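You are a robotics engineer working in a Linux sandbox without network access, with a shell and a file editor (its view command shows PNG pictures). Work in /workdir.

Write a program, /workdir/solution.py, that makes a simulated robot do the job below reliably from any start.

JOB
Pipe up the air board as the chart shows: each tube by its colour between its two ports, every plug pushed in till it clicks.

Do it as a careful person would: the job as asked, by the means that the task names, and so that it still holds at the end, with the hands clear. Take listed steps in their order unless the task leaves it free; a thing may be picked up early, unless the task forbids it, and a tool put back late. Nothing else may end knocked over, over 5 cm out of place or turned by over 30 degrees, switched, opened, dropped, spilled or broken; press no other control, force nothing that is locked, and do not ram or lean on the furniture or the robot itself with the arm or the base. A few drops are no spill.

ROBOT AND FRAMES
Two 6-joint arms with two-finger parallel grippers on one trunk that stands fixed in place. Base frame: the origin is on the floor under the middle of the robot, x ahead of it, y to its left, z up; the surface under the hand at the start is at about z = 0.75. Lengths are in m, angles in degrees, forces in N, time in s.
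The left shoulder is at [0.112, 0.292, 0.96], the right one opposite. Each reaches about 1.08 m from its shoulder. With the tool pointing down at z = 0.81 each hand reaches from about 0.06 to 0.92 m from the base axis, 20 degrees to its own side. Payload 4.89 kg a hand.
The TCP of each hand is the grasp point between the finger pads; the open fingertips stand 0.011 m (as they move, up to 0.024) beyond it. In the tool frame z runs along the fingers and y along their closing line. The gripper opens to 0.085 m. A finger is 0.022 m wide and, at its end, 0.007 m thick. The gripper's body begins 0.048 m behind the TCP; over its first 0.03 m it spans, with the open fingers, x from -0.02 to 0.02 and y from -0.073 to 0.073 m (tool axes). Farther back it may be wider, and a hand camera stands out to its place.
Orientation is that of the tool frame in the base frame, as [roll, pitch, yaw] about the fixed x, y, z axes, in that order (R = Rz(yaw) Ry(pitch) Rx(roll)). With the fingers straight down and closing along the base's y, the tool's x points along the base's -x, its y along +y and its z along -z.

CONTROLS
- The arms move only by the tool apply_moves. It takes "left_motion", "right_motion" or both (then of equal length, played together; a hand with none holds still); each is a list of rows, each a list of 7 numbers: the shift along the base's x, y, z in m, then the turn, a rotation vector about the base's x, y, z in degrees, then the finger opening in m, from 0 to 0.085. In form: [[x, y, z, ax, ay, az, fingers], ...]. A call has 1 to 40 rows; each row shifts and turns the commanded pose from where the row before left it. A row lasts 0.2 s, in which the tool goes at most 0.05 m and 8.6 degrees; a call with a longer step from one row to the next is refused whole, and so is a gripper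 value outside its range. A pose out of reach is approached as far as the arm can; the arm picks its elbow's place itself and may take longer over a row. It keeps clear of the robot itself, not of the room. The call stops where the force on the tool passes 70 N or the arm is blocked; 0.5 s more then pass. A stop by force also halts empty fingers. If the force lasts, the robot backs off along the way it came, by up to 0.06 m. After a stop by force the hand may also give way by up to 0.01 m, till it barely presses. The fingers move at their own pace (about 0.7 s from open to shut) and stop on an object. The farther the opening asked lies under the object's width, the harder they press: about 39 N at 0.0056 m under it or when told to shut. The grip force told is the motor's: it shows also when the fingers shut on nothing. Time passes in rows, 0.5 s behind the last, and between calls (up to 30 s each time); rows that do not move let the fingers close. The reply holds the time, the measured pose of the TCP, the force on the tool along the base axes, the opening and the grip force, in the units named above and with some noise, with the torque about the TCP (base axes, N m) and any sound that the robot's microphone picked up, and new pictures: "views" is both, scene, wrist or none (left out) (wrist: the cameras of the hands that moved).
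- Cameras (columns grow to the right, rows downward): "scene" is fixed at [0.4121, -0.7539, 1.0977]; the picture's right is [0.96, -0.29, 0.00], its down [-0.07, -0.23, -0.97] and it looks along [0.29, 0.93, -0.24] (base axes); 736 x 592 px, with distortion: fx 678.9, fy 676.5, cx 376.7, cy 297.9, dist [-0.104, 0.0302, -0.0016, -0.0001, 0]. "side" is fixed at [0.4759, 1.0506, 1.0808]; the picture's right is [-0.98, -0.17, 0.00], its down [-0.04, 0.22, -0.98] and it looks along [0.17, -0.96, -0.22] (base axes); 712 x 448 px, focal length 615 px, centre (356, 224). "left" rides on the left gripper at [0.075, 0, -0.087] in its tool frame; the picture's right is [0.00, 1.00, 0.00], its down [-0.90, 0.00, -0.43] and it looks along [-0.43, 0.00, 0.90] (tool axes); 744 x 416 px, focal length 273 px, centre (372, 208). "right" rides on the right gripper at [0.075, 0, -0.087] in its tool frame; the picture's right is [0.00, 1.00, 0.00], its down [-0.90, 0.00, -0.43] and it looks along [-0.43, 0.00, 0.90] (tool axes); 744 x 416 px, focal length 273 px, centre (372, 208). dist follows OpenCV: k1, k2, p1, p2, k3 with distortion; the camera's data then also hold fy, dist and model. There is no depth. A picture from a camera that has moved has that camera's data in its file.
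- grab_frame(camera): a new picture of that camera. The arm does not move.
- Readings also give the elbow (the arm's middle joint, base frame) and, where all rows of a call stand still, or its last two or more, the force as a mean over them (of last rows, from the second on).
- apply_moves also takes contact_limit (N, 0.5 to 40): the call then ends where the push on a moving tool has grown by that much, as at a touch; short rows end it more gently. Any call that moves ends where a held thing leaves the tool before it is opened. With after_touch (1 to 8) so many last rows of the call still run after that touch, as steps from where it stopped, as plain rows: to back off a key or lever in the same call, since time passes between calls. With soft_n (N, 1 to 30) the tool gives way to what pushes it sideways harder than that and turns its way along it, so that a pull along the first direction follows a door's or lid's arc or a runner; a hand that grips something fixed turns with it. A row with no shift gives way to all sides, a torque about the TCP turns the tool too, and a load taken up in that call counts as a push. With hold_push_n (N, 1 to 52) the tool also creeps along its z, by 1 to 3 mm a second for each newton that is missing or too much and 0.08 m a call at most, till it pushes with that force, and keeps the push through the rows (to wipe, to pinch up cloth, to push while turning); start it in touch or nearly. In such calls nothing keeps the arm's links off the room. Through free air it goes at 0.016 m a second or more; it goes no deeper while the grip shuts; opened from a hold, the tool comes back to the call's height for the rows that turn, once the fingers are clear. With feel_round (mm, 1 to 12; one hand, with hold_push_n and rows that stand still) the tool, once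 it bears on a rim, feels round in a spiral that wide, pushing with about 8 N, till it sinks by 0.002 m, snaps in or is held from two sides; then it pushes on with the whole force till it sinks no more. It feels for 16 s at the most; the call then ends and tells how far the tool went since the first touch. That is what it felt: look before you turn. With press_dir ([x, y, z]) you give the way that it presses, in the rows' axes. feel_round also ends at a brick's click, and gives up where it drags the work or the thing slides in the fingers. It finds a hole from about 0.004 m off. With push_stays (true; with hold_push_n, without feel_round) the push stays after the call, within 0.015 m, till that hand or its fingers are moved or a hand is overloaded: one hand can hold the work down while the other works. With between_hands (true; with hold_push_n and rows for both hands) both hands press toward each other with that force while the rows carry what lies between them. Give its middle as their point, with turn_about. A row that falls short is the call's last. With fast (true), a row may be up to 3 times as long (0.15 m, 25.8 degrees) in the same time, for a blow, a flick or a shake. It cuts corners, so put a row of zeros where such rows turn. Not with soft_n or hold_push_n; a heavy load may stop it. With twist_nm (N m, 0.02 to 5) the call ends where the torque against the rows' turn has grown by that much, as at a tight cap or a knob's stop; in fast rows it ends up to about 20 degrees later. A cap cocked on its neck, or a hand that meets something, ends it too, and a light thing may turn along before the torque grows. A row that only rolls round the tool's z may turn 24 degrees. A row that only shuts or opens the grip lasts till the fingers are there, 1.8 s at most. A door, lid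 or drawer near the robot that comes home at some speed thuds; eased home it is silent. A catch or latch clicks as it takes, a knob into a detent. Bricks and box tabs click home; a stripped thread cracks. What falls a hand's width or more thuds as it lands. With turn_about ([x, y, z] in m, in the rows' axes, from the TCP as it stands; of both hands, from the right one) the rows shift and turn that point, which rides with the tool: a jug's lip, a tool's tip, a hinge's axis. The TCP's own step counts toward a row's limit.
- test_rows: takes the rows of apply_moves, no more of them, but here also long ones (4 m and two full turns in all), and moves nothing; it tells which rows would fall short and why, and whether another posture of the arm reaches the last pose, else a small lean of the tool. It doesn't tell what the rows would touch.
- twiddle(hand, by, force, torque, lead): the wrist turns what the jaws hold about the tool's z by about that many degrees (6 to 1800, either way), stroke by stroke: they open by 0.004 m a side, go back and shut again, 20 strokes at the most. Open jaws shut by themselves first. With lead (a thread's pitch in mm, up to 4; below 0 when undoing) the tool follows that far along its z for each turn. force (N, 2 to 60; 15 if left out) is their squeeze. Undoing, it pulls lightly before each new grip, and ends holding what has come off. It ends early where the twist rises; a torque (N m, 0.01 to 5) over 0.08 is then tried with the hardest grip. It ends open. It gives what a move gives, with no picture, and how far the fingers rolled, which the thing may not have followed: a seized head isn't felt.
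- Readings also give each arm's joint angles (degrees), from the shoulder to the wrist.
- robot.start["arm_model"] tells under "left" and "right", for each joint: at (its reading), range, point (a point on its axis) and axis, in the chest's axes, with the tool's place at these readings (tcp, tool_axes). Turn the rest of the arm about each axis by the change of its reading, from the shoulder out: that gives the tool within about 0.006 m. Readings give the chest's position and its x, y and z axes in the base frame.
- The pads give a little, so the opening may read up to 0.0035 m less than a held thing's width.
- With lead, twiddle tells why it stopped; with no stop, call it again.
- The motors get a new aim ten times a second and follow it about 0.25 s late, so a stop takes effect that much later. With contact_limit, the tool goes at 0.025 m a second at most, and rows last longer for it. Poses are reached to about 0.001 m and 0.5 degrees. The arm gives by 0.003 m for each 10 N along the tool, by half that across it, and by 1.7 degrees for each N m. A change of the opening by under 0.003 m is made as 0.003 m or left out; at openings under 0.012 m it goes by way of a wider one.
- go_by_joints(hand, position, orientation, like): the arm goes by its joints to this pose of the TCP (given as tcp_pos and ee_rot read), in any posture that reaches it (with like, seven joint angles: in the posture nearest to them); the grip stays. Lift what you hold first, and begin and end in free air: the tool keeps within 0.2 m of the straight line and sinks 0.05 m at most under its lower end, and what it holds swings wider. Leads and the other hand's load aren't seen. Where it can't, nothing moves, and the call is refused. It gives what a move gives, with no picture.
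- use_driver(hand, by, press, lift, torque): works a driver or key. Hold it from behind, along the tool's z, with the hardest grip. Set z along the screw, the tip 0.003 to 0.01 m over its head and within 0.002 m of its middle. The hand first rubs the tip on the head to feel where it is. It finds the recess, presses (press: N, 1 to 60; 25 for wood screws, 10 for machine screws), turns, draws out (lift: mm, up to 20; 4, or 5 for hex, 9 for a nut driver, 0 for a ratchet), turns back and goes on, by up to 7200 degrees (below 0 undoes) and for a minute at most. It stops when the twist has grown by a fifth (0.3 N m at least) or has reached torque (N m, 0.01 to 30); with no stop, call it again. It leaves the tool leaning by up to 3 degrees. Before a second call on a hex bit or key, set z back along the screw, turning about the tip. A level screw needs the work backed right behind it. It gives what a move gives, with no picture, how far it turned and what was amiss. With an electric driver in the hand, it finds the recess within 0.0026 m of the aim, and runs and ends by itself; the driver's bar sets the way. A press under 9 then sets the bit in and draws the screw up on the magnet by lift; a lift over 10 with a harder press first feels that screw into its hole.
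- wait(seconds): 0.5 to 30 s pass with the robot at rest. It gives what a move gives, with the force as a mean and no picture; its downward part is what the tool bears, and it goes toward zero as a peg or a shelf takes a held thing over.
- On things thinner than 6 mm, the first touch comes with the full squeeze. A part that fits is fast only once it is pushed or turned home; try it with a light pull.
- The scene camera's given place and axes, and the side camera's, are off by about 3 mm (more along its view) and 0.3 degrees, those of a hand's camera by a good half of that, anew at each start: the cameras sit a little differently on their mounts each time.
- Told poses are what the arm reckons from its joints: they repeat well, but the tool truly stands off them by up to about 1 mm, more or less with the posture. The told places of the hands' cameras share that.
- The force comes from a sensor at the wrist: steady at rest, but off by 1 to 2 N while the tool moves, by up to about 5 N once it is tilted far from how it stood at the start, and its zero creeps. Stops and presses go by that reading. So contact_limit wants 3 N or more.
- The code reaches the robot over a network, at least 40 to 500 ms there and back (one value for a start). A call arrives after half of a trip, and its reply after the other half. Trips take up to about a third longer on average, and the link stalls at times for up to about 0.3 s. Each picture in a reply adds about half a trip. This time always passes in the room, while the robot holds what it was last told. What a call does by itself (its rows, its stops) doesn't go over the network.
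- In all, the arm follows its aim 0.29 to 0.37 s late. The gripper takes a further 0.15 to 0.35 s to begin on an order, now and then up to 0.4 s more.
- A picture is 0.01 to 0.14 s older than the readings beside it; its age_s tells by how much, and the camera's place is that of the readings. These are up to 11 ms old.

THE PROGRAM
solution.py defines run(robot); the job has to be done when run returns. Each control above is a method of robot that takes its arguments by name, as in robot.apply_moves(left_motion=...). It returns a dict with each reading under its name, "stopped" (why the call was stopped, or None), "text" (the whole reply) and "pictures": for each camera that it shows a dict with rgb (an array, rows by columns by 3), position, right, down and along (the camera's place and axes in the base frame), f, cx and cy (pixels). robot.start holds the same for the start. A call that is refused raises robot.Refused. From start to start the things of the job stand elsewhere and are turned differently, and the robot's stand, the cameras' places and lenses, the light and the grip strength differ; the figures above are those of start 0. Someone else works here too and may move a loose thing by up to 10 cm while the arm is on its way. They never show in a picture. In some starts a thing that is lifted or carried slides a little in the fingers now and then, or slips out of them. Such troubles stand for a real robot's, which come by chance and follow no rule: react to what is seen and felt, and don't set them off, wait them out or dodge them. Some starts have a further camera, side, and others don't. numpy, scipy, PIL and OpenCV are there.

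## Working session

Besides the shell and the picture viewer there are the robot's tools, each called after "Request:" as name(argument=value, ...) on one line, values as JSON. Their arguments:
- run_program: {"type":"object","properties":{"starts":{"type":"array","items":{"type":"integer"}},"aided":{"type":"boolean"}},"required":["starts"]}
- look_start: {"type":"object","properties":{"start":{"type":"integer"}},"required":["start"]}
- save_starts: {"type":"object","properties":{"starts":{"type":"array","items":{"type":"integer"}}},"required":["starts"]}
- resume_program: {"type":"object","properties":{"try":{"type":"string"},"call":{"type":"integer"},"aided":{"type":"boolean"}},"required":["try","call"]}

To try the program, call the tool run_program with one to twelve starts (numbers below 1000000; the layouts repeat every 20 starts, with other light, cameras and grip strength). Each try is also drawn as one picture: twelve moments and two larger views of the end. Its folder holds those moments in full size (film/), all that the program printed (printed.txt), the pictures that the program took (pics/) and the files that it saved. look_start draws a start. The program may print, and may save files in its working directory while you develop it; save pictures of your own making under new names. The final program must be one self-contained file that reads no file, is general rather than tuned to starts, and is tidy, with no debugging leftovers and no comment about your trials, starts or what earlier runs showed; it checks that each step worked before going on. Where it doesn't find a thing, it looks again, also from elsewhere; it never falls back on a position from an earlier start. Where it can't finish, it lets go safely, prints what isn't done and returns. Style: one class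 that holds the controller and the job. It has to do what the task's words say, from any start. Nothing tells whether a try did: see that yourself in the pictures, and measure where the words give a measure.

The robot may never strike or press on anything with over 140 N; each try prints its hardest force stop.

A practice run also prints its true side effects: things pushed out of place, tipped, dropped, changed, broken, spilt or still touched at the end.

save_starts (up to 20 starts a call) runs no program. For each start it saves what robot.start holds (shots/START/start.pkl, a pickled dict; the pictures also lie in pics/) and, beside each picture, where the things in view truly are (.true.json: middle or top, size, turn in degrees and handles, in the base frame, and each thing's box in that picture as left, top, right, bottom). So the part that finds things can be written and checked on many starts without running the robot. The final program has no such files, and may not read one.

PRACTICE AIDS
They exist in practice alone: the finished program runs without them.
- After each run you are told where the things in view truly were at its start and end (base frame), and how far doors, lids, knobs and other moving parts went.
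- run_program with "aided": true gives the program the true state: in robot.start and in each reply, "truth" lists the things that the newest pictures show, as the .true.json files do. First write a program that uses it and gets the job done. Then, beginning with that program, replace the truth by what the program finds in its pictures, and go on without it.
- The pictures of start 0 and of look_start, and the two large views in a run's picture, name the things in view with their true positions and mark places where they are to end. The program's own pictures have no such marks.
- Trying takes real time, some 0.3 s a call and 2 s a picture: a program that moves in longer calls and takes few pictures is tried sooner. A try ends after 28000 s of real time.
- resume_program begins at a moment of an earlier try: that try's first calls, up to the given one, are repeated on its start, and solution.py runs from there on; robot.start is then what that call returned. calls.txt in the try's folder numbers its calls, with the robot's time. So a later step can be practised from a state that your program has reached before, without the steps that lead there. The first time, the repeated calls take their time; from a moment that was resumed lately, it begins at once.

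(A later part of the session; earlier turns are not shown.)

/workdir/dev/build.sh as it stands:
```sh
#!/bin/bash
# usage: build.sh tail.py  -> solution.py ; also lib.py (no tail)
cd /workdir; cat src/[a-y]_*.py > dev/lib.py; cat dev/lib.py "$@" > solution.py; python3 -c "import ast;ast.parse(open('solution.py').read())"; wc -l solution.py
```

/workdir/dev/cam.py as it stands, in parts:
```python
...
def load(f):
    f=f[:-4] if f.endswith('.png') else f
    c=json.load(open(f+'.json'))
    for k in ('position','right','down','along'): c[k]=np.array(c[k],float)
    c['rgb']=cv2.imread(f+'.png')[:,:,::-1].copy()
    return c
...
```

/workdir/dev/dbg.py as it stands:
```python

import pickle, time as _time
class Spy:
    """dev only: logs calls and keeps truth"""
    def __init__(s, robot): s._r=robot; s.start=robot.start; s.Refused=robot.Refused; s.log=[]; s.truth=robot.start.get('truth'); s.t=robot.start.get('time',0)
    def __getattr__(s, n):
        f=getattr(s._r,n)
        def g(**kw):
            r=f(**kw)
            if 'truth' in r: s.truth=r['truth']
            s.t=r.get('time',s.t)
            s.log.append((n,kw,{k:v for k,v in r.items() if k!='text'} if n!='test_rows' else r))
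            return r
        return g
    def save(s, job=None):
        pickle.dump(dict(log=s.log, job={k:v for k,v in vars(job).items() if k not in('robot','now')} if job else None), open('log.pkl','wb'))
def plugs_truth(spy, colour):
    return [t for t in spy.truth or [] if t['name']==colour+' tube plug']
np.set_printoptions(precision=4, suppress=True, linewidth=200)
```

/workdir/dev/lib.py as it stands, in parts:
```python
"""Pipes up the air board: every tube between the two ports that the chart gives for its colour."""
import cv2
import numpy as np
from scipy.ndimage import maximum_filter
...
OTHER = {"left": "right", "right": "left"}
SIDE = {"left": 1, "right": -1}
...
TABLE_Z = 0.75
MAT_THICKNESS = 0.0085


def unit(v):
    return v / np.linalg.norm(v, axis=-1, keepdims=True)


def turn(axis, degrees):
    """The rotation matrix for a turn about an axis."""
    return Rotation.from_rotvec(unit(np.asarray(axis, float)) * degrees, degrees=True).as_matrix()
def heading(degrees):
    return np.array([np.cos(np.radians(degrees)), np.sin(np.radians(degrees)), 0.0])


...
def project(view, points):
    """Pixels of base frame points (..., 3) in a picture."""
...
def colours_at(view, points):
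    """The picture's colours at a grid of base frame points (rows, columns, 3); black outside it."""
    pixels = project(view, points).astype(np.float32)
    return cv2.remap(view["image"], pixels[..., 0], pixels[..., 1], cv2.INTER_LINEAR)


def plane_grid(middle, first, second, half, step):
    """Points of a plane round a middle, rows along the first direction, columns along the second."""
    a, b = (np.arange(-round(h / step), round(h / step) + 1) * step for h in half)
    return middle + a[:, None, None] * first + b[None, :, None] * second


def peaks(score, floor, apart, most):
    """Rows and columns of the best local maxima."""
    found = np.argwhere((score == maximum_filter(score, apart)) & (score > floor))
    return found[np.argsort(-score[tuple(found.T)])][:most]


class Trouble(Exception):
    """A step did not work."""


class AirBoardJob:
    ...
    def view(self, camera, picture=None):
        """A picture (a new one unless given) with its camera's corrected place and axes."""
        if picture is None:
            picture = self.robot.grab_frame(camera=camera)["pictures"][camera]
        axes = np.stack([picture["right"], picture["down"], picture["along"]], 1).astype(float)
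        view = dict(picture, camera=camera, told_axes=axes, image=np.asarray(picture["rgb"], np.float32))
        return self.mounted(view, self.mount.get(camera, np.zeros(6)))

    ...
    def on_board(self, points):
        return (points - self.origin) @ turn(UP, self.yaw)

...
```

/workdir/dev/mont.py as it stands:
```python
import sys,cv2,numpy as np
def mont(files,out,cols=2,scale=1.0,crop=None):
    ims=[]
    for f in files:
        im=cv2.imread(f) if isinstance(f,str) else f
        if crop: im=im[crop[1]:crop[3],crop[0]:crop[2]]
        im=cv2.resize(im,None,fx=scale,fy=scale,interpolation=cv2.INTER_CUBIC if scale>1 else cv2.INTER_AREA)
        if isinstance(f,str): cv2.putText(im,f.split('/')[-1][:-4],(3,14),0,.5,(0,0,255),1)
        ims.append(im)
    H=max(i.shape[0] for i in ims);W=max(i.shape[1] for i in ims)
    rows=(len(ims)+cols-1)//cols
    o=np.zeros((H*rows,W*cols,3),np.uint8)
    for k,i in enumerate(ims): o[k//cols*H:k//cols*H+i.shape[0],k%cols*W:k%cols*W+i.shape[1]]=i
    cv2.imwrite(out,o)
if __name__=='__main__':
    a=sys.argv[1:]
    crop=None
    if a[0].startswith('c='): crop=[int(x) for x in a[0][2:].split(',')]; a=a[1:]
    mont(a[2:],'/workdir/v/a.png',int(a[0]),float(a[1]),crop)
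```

View /workdir/v/a.png

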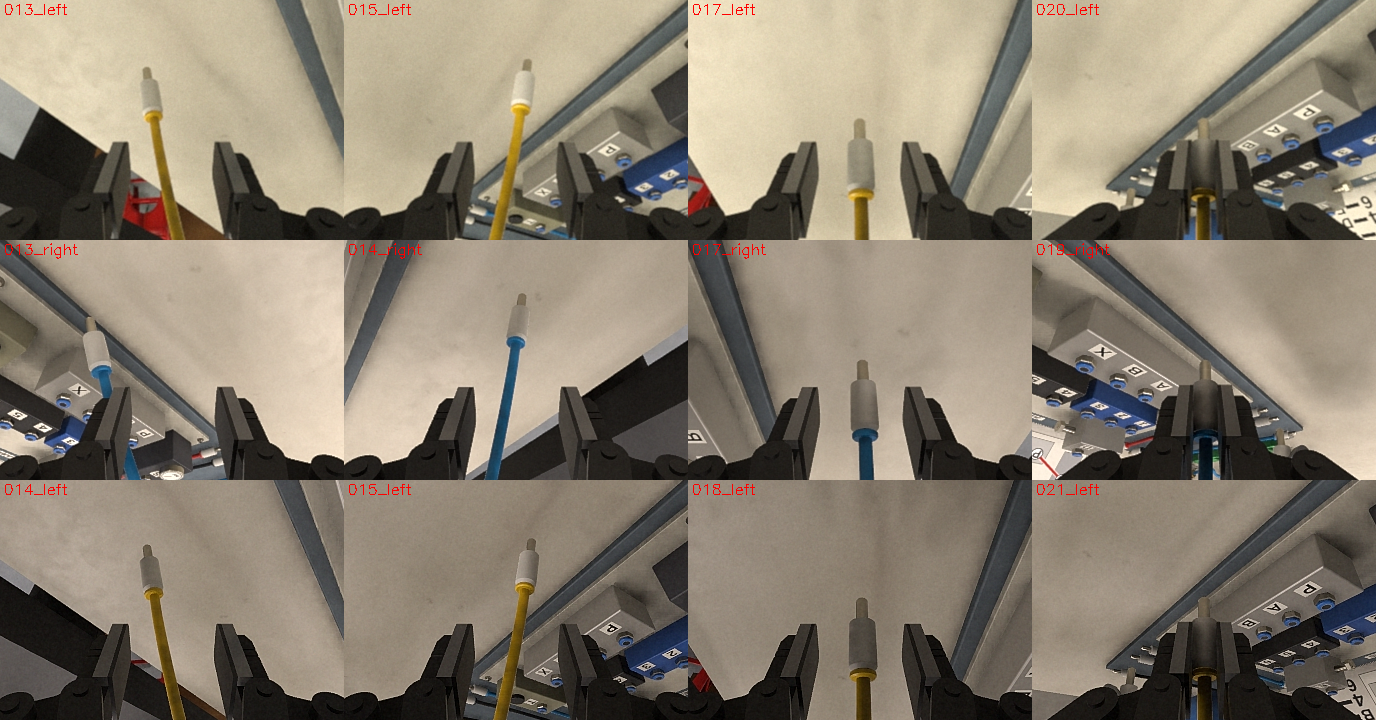

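```bash
cd /workdir
python3 - <<'EOF'
import re
s=open('/workdir/src/a_head.py').read()
s=s.replace('''MAT_THICKNESS = 0.0085
''','''MAT_THICKNESS = 0.0085

# A plug along its axis, from the middle of its white sleeve toward the tip of its stem.
SLEEVE_RADIUS, STEM_RADIUS, COLLAR_RADIUS = 0.0065, 0.003, 0.0056
COLLAR_END, SLEEVE_BACK, SLEEVE_FRONT, TIP = -0.014, -0.012, 0.012, 0.027
# Each tube's colour as the logarithm of its red, green and blue over those of the sleeve.
TUBE_COLOURS = {"red": (-0.15, -1.3, -1.25), "yellow": (-0.1, -0.35, -1.65),
                "blue": (-1.8, -0.5, -0.05), "black": (-1.3, -1.3, -1.25)}
''')
s=s.replace('''class Trouble(''','''def ramp(value, zero, one):
    return np.clip((value - zero) / (one - zero), 0, 1)


Plug = namedtuple("Plug", "middle nose")


class Trouble(''').replace('import cv2\n','from collections import namedtuple\n\nimport cv2\n')
open('/workdir/src/a_head.py','w').write(s)
EOF
cat > src/d_plugs.py <<'EOF'
    # ---------------------------------------------------------- seeing plugs

    @staticmethod
    def spot_plugs(view, colour, middle, first, second, half, angles):
        """Plugs of a colour that lie in or near a plane, best first; angles count from its first direction."""
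        step, rim = 0.001, 31
        grid = plane_grid(middle, first, second, np.add(half, rim * step), step)
        image = np.log(cv2.GaussianBlur(colours_at(view, grid), (0, 0), 0.8) + 10)
        rows, columns = image.shape[0] - 2 * rim, image.shape[1] - 2 * rim
        wanted = np.array(TUBE_COLOURS[colour], np.float32)
        size = lambda difference: np.sqrt(np.einsum("...k,...k", difference, difference))
        best, best_angle = np.zeros((rows, columns), np.float32), np.zeros((rows, columns))
        for angle in angles:
            cos, sin = heading(angle)[:2]

            def at(along, across=0.0):
                i, j = rim + round(along * cos - across * sin), rim + round(along * sin + across * cos)
                return image[i:i + rows, j:j + columns]

            sleeve = [at(along, across) for along in (-7, 0, 7) for across in (-3, 3)]
            white = sum(sleeve) / len(sleeve)
            tube, stem = (at(-19) + at(-23) + at(-27)) / 3, (at(17) + at(20) + at(23)) / 3
            tint = tube - white - wanted
            shade = tint.mean(-1)
            score = ramp(size(tint - shade[..., None]), 0.9 if colour != "black" else 0.45, 0.1)
            score *= ramp(np.abs(shade), 1.0, 0.3) * ramp(size(white - white.mean(-1, keepdims=True)), 0.5, 0.25)
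            score *= ramp(sum(size(part - white) for part in sleeve) / len(sleeve), 0.6, 0.05)
            score *= np.tanh(np.minimum(size(tube - at(-23, 7)), size(tube - at(-23, -7))) / 0.6)
            score *= np.tanh(size(at(-15) - at(-8)) / 1.5) * np.tanh(size(at(-15, 3) + at(-15, -3) - 2 * white) / 2)
            score *= 0.3 + 0.7 * np.tanh(np.minimum(size(stem - at(20, 7)), size(stem - at(20, -7))) / 0.25)
            score *= 0.6 + 0.4 * np.tanh((size(white - at(0, 9.5)) + size(white - at(0, -9.5))) / 0.6)
            best_angle[score > best] = angle
            best = np.maximum(best, score)
        return [(best[i, j], Plug(grid[i + rim, j + rim], heading(best_angle[i, j])[:2] @ np.array([first, second])))
                for i, j in peaks(best, 0.06, 21, 12)]

    @staticmethod
    def outline(view, middles, noses, parts):
        """For each guess, points on the named edges of a plug and the directions across those edges."""
        sight = unit(view["origin"] - middles)
        sideways = unit(np.cross(noses, sight))
        facing = np.cross(sideways, noses)
        toward = np.sign((noses * sight).sum(-1))[:, None, None]
        middles, noses, sideways, facing = (v[:, None] for v in (middles, noses, sideways, facing))
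        share = np.linspace(0, 1, 5)[None, :, None]
        edges = []
        flanks = {"stem": (STEM_RADIUS, SLEEVE_FRONT + 0.004, TIP - 0.002),
                  "front": (SLEEVE_RADIUS, 0.002, SLEEVE_FRONT - 0.001),
                  "back": (SLEEVE_RADIUS, SLEEVE_BACK + 0.001, -0.002),
                  "tube": (STEM_RADIUS, COLLAR_END - 0.009, COLLAR_END - 0.004)}
        for name, (radius, start, end) in flanks.items():
            if name in parts:
                axis = middles + noses * (start + share * (end - start))
                edges += [(axis + sign * radius * sideways, sideways) for sign in (-1, 1)]
        rims = {"tip": (TIP, STEM_RADIUS - 0.0006, -toward, 40), "shoulder": (SLEEVE_FRONT, SLEEVE_RADIUS, 1, 25),
                "collar": (SLEEVE_BACK, np.where(toward > 0, SLEEVE_RADIUS, COLLAR_RADIUS), 1, 40)}
        for name, (along, radius, near, arc) in rims.items():
            if name in parts:
                angle = np.radians(arc * (2 * share - 1))
                rim = radius * (near * np.cos(angle) * facing + np.sin(angle) * sideways)
                edges.append((middles + noses * along + rim, noses))
        points = np.stack([points for points, _ in edges], 1)
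        return points, np.stack([np.broadcast_to(across, points[:, 0].shape) for _, across in edges], 1)

    def outline_score(self, view, middles, noses, parts, blur):
        """How well each guess's outline lies on edges of the picture: about 1 for a perfect match."""
        slopes = view.setdefault("slopes", {})
        if blur not in slopes:
            smooth = cv2.GaussianBlur(np.log(view["image"] + 20), (0, 0), blur)
            slopes[blur] = [cv2.Sobel(smooth, cv2.CV_32F, dx, 1 - dx, ksize=1, scale=blur + 0.7) for dx in (1, 0)]
        points, across = self.outline(view, middles, noses, parts)
        pixels = project(view, points)
        normals = unit(project(view, points + 1e-4 * across) - pixels)
        where = pixels.reshape(len(pixels), -1, 2).astype(np.float32)
        slope = sum(cv2.remap(image, where, None, cv2.INTER_CUBIC).reshape(*pixels.shape[:-1], 3) * normals[..., [k]]
                    for k, image in enumerate(slopes[blur]))
        strength = np.linalg.norm(slope.mean(2), axis=-1)
        return np.log1p(strength / 0.15).mean(1) / 1.5

    def fit_plug(self, sights, plug, shifts, swings):
        """Fits a plug to (view, parts) pairs; shifts (m) and swings of its nose span how far it may be off."""
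        random = np.random.default_rng(0)
        shifts, swings = (np.reshape(span, (-1, 3)) for span in (shifts, swings))
        count = len(shifts) + len(swings)
        mean, spread = np.zeros(count), np.eye(count)
        for blur in (2.0, 2.0, 2.0, 1.2, 1.2, 1.2, 0.7, 0.7, 0.7, 0.7):
            tries = mean + random.standard_normal((120 * count, count)) @ spread.T
            middles = plug.middle + tries[:, :len(shifts)] @ shifts
            noses = unit(plug.nose + tries[:, len(shifts):] @ swings)
            scores = np.mean([self.outline_score(view, middles, noses, parts, blur) for view, parts in sights], 0)
            best = np.argsort(0.002 * (tries ** 2).sum(1) - scores)[:12 * count]
            mean = tries[best].mean(0)
            spread = np.linalg.cholesky(np.atleast_2d(np.cov(tries[best].T)) * 1.2 + 0.03 * spread @ spread.T)
        return Plug(middles[best].mean(0), unit(noses[best].mean(0))), scores[best].mean()

EOF
cat src/[a-y]_*.py > dev/lib.py
cat > dev/rl.py <<'EOF'
import sys,pickle,json,time; sys.path.insert(0,'/workdir/dev')
from lib import *
from mont import mont
np.set_printoptions(precision=4, suppress=True, linewidth=200)
def loadrun(d):
    L=pickle.load(open(d+'/log.pkl','rb')); J=AirBoardJob.__new__(AirBoardJob); vars(J).update(L['job']); return J,L['log']
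def views(J,log,cam):
    return [(k+1,J.view(cam,r['pictures'][cam]),r) for k,(n,kw,r) in enumerate(log) if cam in (r.get('pictures') or {})]
ALL=('stem','front','back','tube','tip','shoulder','collar')
def draw(J,v,p,parts=ALL,z=5,hw=(32,55)):
    c=project(v,p.middle+p.nose*.004); x0,y0=int(c[0])-hw[0],int(c[1])-hw[1]
    M=np.array([[z,0,-x0*z],[0,z,-y0*z]],float)
    im=cv2.warpAffine(v['rgb'][:,:,::-1].copy(),M,(2*hw[0]*z,2*hw[1]*z),flags=cv2.INTER_CUBIC)
    for q in project(v,J.outline(v,p.middle[None],p.nose[None],parts)[0]).reshape(-1,2):
        cv2.circle(im,(int(round((q[0]-x0)*z)),int(round((q[1]-y0)*z))),1,(255,0,255),-1)
    return im
EOF
cat > dev/t6.py <<'EOF'
from rl import *
ims=[]
for st,B,col in((0,'left','yellow'),(5,'right','blue'),(9,'left','yellow'),(13,'right','blue')):
    J,log=loadrun(f'runs/006_start{st}'); V=views(J,log,B); s=-SIDE[B]
    vs=[v for k,v,r in V[-4:-1]]; tr=[t for t in V[-2][2]['truth'] if t['name']==col+' tube plug' and .8<t['centre'][2]<.9][0]
    P0=Plug(J.at(-.26,-s*.08,.075),unit(np.array([0,-s*.25,-1])))
    for v in vs:
        t=time.time()
        sec=unit(np.cross(P0.nose,v['origin']-P0.middle))
        c=J.spot_plugs(v,col,P0.middle,P0.nose,sec,(.04,.05),range(-24,25,6))
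        print([(round(float(a),2),(b.middle-tr['centre']).round(3)) for a,b in c[:2]],round(time.time()-t,2))
    t=time.time()
    p,sc=J.fit_plug([(v,ALL) for v in vs],Plug(np.array(tr['centre'])+[0,0,.006],P0.nose),np.eye(3)*.002,np.eye(3)[:2]*.08)
    print(st,'fit',(p.middle+p.nose*.0065-tr['centre'])*1000,np.degrees(np.arccos(-p.nose[2])),tr['tilt'],sc,time.time()-t)
    if st in(0,5): ims+=[draw(J,v,p) for v in (vs[0],vs[2])]
    A=OTHER[B]; V=views(J,log,A)
    v=V[0][1]
    for cn in TUBE_COLOURS:
        t=time.time()
        c=J.spot_plugs(v,cn,J.at(0,s*.26,.0065),heading(0),heading(90),(.2,.1),[-6,0,6,174,180,186])
        print('  ',cn,[(round(float(a),2),J.on_board(b.middle)[:2].round(3).tolist()) for a,b in c[:5]],round(time.time()-t,2))
    v=V[3][1]
    p,sc=J.fit_plug([(v,ALL)],Plug(J.at(-.1395,s*.283,.0065),heading(180)),np.eye(3)[:2]*.002,np.eye(3)[1]*.05)
    print('  mat fit',J.on_board(p.middle),p.nose,sc)
    if st==0: ims+=[draw(J,v,p)]
mont(ims,'v/a.png',5)
EOF
python3 dev/t6.py
```

```text
[(0.5, array([ 0.002, -0.008, -0.002])), (0.13, array([-0.004, -0.02 ,  0.031]))] 0.02
[(0.47, array([-0.   , -0.006, -0.001])), (0.07, array([ 0.007, -0.011,  0.02 ]))] 0.02
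[(0.47, array([-0.001, -0.007,  0.002]))] 0.02
0 fit [-1.5372 -0.6314  0.2364] 13.613392878426861 14 0.904486687523463 0.31188106536865234
   red [(0.11, [-0.14, -0.282])] 0.1
   yellow [(0.39, [-0.141, -0.283]), (0.17, [0.076, -0.282])] 0.1
   blue [(0.44, [0.14, -0.203]), (0.29, [-0.141, -0.204])] 0.09
   black [(0.77, [-0.142, -0.325]), (0.73, [0.138, -0.243]), (0.68, [-0.141, -0.243]), (0.37, [0.107, -0.303]), (0.36, [-0.139, -0.28])] 0.09
  mat fit [-0.1396 -0.2825  0.0065] [-0.9998  0.0198  0.    ] 1.2739163569816
[(0.31, array([ 0.   ,  0.005, -0.001]))] 0.02
[(0.35, array([-0.   ,  0.002,  0.004])), (0.07, array([-0.009,  0.014,  0.05 ]))] 0.02
[(0.27, array([-0.001,  0.003,  0.004])), (0.08, array([-0.01 ,  0.009,  0.032]))] 0.01
5 fit [-0.1605  3.8014 -3.2278] 13.921351249025367 14 0.9908390308165191 0.23281216621398926
   red [(0.7, [0.141, 0.203]), (0.57, [-0.141, 0.202])] 0.09
   yellow [] 0.09
   blue [(0.28, [-0.141, 0.32]), (0.23, [-0.14, 0.28]), (0.08, [0.089, 0.281])] 0.09
   black [(0.71, [0.194, 0.277]), (0.63, [-0.139, 0.241]), (0.52, [0.138, 0.243]), (0.46, [0.112, 0.294]), (0.29, [-0.139, 0.2])] 0.09
  mat fit [-0.1391  0.2828  0.0065] [-0.9999  0.0119  0.    ] 1.2811459388864286
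[(0.34, array([ 0.001, -0.006,  0.002])), (0.16, array([-0.005, -0.017,  0.032]))] 0.01
[(0.48, array([ 0.002, -0.005,  0.002])), (0.1, array([ 0.01 , -0.016,  0.045]))] 0.01
[(0.41, array([ 0.001, -0.005,  0.002])), (0.17, array([ 0.011, -0.011,  0.028]))] 0.02
9 fit [ 1.2151 -0.5823  0.7796] 13.265264262996086 14 1.1647068836888608 0.22096514701843262
   red [(0.1, [-0.141, -0.285]), (0.06, [0.102, -0.283])] 0.09
   yellow [(0.43, [-0.141, -0.283]), (0.11, [0.098, -0.28])] 0.09
   blue [(0.36, [0.14, -0.204]), (0.32, [-0.141, -0.203])] 0.09
   black [(0.77, [0.197, -0.275]), (0.68, [-0.139, -0.243]), (0.66, [-0.141, -0.325]), (0.42, [0.116, -0.29]), (0.23, [0.097, -0.279])] 0.09
  mat fit [-0.1393 -0.2829  0.0065] [-0.9999  0.0157  0.    ] 1.2642764651843785
[(0.27, array([ 0.001,  0.004, -0.002]))] 0.02
[(0.22, array([-0.001,  0.002,  0.004]))] 0.01
[(0.24, array([-0.001,  0.002,  0.003])), (0.07, array([-0.01 ,  0.008,  0.031]))] 0.02
13 fit [-0.0122  4.6728 -5.4195] 14.736986263328605 14 0.8670151696100851 0.21335697174072266
   red [(0.72, [0.141, 0.203]), (0.5, [-0.14, 0.203])] 0.09
   yellow [] 0.11
   blue [(0.24, [-0.14, 0.323]), (0.22, [-0.14, 0.283]), (0.1, [0.088, 0.282])] 0.09
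   black [(0.72, [-0.139, 0.243]), (0.43, [0.196, 0.286]), (0.37, [0.142, 0.245]), (0.37, [0.114, 0.297]), (0.3, [0.138, 0.2])] 0.09
  mat fit [-0.1391  0.2832  0.0065] [-0.9999  0.0125  0.    ] 1.190396659056148
```

View /workdir/v/a.png

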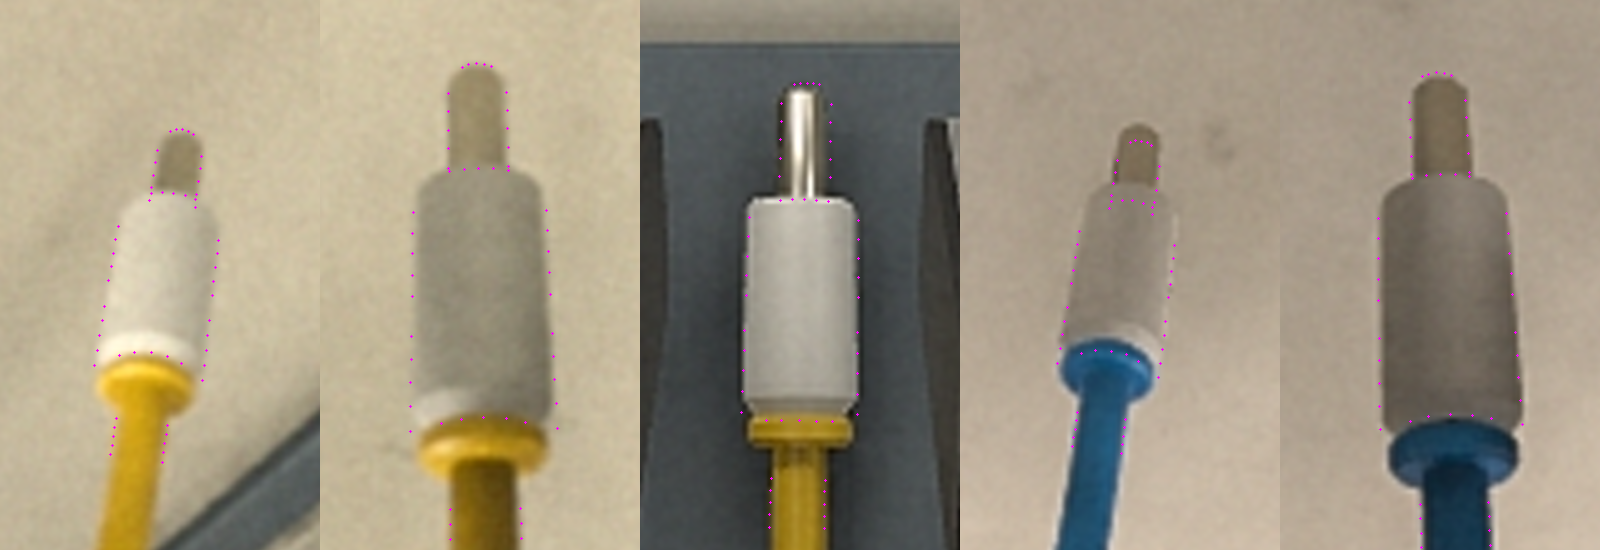

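```bash
cd /workdir && ls -la . src dev runs && cat src/a_head.py src/b_motion.py
```

```text
.:
total 60
drwxr-xr-x  9 agent agent  4096 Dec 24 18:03 .
drwxr-xr-x 22 root  root   4096 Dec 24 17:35 ..
drwxr-xr-x  2 agent agent  4096 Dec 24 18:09 dev
drwxr-xr-x  2 agent agent  4096 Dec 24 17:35 pics
drwxr-xr-x 10 agent agent  4096 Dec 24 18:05 runs
drwxr-xr-x 22 agent agent  4096 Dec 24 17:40 shots
-rw-r--r--  1 agent agent 17188 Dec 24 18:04 solution.py
drwxr-xr-x  2 agent agent  4096 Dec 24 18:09 src
drwxr-xr-x  3 agent agent  4096 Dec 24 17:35 start0
drwxr-xr-x  2 agent agent  4096 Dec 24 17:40 v

dev:
total 104
drwxr-xr-x 2 agent agent  4096 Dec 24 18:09 .
drwxr-xr-x 9 agent agent  4096 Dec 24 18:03 ..
-rw-r--r-- 1 agent agent  2216 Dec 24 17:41 base.py
-rwxr-xr-x 1 agent agent   240 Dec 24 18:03 build.sh
-rw-r--r-- 1 agent agent  1601 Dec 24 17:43 cam.py
-rw-r--r-- 1 agent agent   899 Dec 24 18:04 dbg.py
-rw-r--r-- 1 agent agent   817 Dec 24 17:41 e1.py
-rw-r--r-- 1 agent agent  1324 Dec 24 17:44 e2.py
-rw-r--r-- 1 agent agent   635 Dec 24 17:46 e3.py
-rw-r--r-- 1 agent agent  1461 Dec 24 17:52 e4.py
-rw-r--r-- 1 agent agent  1990 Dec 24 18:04 e5.py
-rw-r--r-- 1 agent agent  1952 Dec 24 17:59 kin.py
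-rw-r--r-- 1 agent agent 21180 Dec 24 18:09 lib.py
-rw-r--r-- 1 agent agent   903 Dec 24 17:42 mont.py
-rw-r--r-- 1 agent agent   965 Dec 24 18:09 rl.py
-rw-r--r-- 1 agent agent  1547 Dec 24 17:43 t1.py
-rw-r--r-- 1 agent agent  2467 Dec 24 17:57 t2.py
-rw-r--r-- 1 agent agent  1675 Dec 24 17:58 t3.py
-rw-r--r-- 1 agent agent  1270 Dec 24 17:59 t4.py
-rw-r--r-- 1 agent agent   539 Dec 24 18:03 t5.py
-rw-r--r-- 1 agent agent  1558 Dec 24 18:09 t6.py

runs:
total 40
drwxr-xr-x 10 agent agent 4096 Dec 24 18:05 .
drwxr-xr-x  9 agent agent 4096 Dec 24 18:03 ..
drwxr-xr-x  4 agent agent 4096 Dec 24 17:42 002_start1
drwxr-xr-x  4 agent agent 4096 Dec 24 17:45 003_start1
drwxr-xr-x  4 agent agent 4096 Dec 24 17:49 004_start1
drwxr-xr-x  4 agent agent 4096 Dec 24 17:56 005_start1
drwxr-xr-x  4 agent agent 4096 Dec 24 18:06 006_start0
drwxr-xr-x  4 agent agent 4096 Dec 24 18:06 006_start13
drwxr-xr-x  4 agent agent 4096 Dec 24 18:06 006_start5
drwxr-xr-x  4 agent agent 4096 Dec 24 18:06 006_start9

src:
total 36
drwxr-xr-x 2 agent agent 4096 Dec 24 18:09 .
drwxr-xr-x 9 agent agent 4096 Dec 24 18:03 ..
-rw-r--r-- 1 agent agent 3874 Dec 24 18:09 a_head.py
-rw-r--r-- 1 agent agent 4707 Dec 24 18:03 b_motion.py
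-rw-r--r-- 1 agent agent 6356 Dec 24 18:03 c_board.py
-rw-r--r-- 1 agent agent 6243 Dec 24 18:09 d_plugs.py
"""Pipes up the air board: every tube between the two ports that the chart gives for its colour."""
from collections import namedtuple

import cv2
import numpy as np
from scipy.ndimage import maximum_filter
from scipy.optimize import least_squares
from scipy.spatial import cKDTree
from scipy.spatial.transform import Rotation

HANDS = ("left", "right")
OTHER = {"left": "right", "right": "left"}
SIDE = {"left": 1, "right": -1}
UP = np.array([0.0, 0.0, 1.0])

# The board's make, in its own frame: x away from the robot, y to the left, z up from the mat.
PORTS = {
    "P": (-0.115, 0.051, 0.0505), "A": (-0.115, 0.017, 0.0505),
    "B": (-0.115, -0.017, 0.0505), "X": (-0.115, -0.051, 0.0505),
    "S": (-0.070, 0.135, 0.0605), "T": (-0.070, -0.135, 0.0455),
    "1": (-0.015, 0.089, 0.0435), "2": (-0.015, 0.055, 0.0435), "3": (-0.015, 0.021, 0.0435),
    "4": (-0.015, -0.021, 0.0435), "5": (-0.015, -0.055, 0.0435), "6": (-0.015, -0.089, 0.0435),
    "C": (0.085, 0.120, 0.0585), "D": (0.085, 0.080, 0.0585),
    "E": (0.085, -0.080, 0.0585), "F": (0.085, -0.120, 0.0585),
}
TABLE_Z = 0.75
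MAT_THICKNESS = 0.0085

# A plug along its axis, from the middle of its white sleeve toward the tip of its stem.
SLEEVE_RADIUS, STEM_RADIUS, COLLAR_RADIUS = 0.0065, 0.003, 0.0056
COLLAR_END, SLEEVE_BACK, SLEEVE_FRONT, TIP = -0.014, -0.012, 0.012, 0.027
# Each tube's colour as the logarithm of its red, green and blue over those of the sleeve.
TUBE_COLOURS = {"red": (-0.15, -1.3, -1.25), "yellow": (-0.1, -0.35, -1.65),
                "blue": (-1.8, -0.5, -0.05), "black": (-1.3, -1.3, -1.25)}


def unit(v):
    return v / np.linalg.norm(v, axis=-1, keepdims=True)


def turn(axis, degrees):
    """The rotation matrix for a turn about an axis."""
    return Rotation.from_rotvec(unit(np.asarray(axis, float)) * degrees, degrees=True).as_matrix()


def heading(degrees):
    return np.array([np.cos(np.radians(degrees)), np.sin(np.radians(degrees)), 0.0])


def leaning(azimuth, tilt):
    """Tool axes with the wrist tilted toward an azimuth; the hand's camera is on that side."""
    return turn(UP, azimuth - 180) @ turn((0, 1, 0), -tilt) @ np.diag([-1.0, 1.0, -1.0])


def project(view, points):
    """Pixels of base frame points (..., 3) in a picture."""
    local = (points - view["origin"]) @ view["axes"]
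    depth = np.maximum(local[..., 2], 1e-3)
    x, y = local[..., 0] / depth, local[..., 1] / depth
    if view.get("dist") is not None:
        k1, k2, p1, p2, k3 = view["dist"]
        r = np.minimum(x * x + y * y, 4.0)
        gain = 1 + r * (k1 + r * (k2 + r * k3))
        x, y = (x * gain + 2 * p1 * x * y + p2 * (r + 2 * x * x),
                y * gain + p1 * (r + 2 * y * y) + 2 * p2 * x * y)
    return np.stack([view["cx"] - 0.5 + view["f"] * x,
                     view["cy"] - 0.5 + view.get("fy", view["f"]) * y], -1)


def colours_at(view, points):
    """The picture's colours at a grid of base frame points (rows, columns, 3); black outside it."""
    pixels = project(view, points).astype(np.float32)
    return cv2.remap(view["image"], pixels[..., 0], pixels[..., 1], cv2.INTER_LINEAR)


def plane_grid(middle, first, second, half, step):
    """Points of a plane round a middle, rows along the first direction, columns along the second."""
    a, b = (np.arange(-round(h / step), round(h / step) + 1) * step for h in half)
    return middle + a[:, None, None] * first + b[None, :, None] * second


def peaks(score, floor, apart, most):
    """Rows and columns of the best local maxima."""
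    found = np.argwhere((score == maximum_filter(score, apart)) & (score > floor))
    return found[np.argsort(-score[tuple(found.T)])][:most]


def ramp(value, zero, one):
    return np.clip((value - zero) / (one - zero), 0, 1)


Plug = namedtuple("Plug", "middle nose")


class Trouble(Exception):
    """A step did not work."""


class AirBoardJob:
    def __init__(self, robot):
        self.robot = robot
        self.now = dict(robot.start)
        self.aim = {hand: self.pose(hand) for hand in HANDS}
        self.jaws = {hand: min(self.now[f"{hand}_gripper_width"], 0.085) for hand in HANDS}
        self.mount = {hand: np.zeros(6) for hand in HANDS}
        self.origin, self.yaw, self.ports = None, 0.0, {}
        self.held = {}
        self.sounds = []

    # ------------------------------------------------------------------ arms

    def pose(self, hand):
        axes = Rotation.from_euler("xyz", self.now[f"{hand}_ee_rot"], degrees=True).as_matrix()
        return np.array(self.now[f"{hand}_tcp_pos"], float), axes

    def send(self, rows, **options):
        """Plays rows for one or both hands, and keeps the readings and the commanded poses."""
        motions = {f"{hand}_motion": [[float(v) for v in row] for row in part] for hand, part in rows.items()}
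        reply = self.robot.apply_moves(**motions, **options)
        self.now.update(reply)
        self.sounds.append(str(reply.get("heard") or ""))
        for hand, part in rows.items():
            place, axes = self.aim[hand]
            for row in part:
                place = place + row[:3]
                axes = Rotation.from_rotvec(row[3:6], degrees=True).as_matrix() @ axes
            loose = reply["stopped"] or "hold_push_n" in options or "soft_n" in options
            self.aim[hand] = self.pose(hand) if loose else (place, axes)
        return reply

    def rows_through(self, ways, step, swing):
        """Rows that lead the hands through their lists of poses, reaching each one together."""
        rows = {hand: [] for hand in ways}
        last = {hand: self.aim[hand] for hand in ways}
        for k in range(max(map(len, ways.values()))):
            legs = {}
            for hand, way in ways.items():
                place, axes = way[min(k, len(way) - 1)]
                spin = Rotation.from_matrix(axes @ last[hand][1].T).as_rotvec(degrees=True)
                legs[hand] = np.concatenate([place - last[hand][0], spin])
                last[hand] = (place, axes)
            count = max(max(np.linalg.norm(leg[:3]) / step, np.linalg.norm(leg[3:]) / swing) for leg in legs.values())
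            count = max(1, int(np.ceil(count)))
            for hand, leg in legs.items():
                rows[hand] += [np.append(leg / count, self.jaws[hand])] * count
        return rows

    def still(self, hand, count):
        return [np.append(np.zeros(6), self.jaws[hand])] * count

    def move(self, ways, step=0.048, swing=8.4, rest=0, look=False, **options):
        """Moves through the poses given for each hand; with look, returns the hands' views at the end."""
        rows = self.rows_through(ways, step, swing)
        rows = {hand: part + self.still(hand, max(rest, look)) for hand, part in rows.items()}
        count = len(next(iter(rows.values())))
        for first in range(0, count, 40):
            views = "wrist" if look and first + 40 >= count else "none"
            reply = self.send({hand: part[first:first + 40] for hand, part in rows.items()}, views=views, **options)
            if reply["stopped"]:
                if "contact_limit" in options:
                    return reply
                raise Trouble(f"a move was stopped: {reply['stopped']}")
        for hand in ways:
            if "contact_limit" not in options and np.linalg.norm(self.pose(hand)[0] - self.aim[hand][0]) > 0.01:
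                self.aim[hand] = self.pose(hand)
                raise Trouble(f"the {hand} hand fell short of its aim")
        if look:
            return {hand: self.view(hand, reply["pictures"].get(hand)) for hand in ways}
        return reply

    def grip(self, opening, *hands):
        self.jaws.update({hand: opening for hand in hands})
        self.send({hand: self.still(hand, 1) for hand in hands})

    # --------------------------------------------------------------- cameras

    def view(self, camera, picture=None):
        """A picture (a new one unless given) with its camera's corrected place and axes."""
        if picture is None:
            picture = self.robot.grab_frame(camera=camera)["pictures"][camera]
        axes = np.stack([picture["right"], picture["down"], picture["along"]], 1).astype(float)
        view = dict(picture, camera=camera, told_axes=axes, image=np.asarray(picture["rgb"], np.float32))
        return self.mounted(view, self.mount.get(camera, np.zeros(6)))

    @staticmethod
    def mounted(view, mount):
        axes = view["told_axes"]
        return dict(view, origin=view["position"] + axes @ mount[:3],
                    axes=axes @ Rotation.from_rotvec(mount[3:]).as_matrix())
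```

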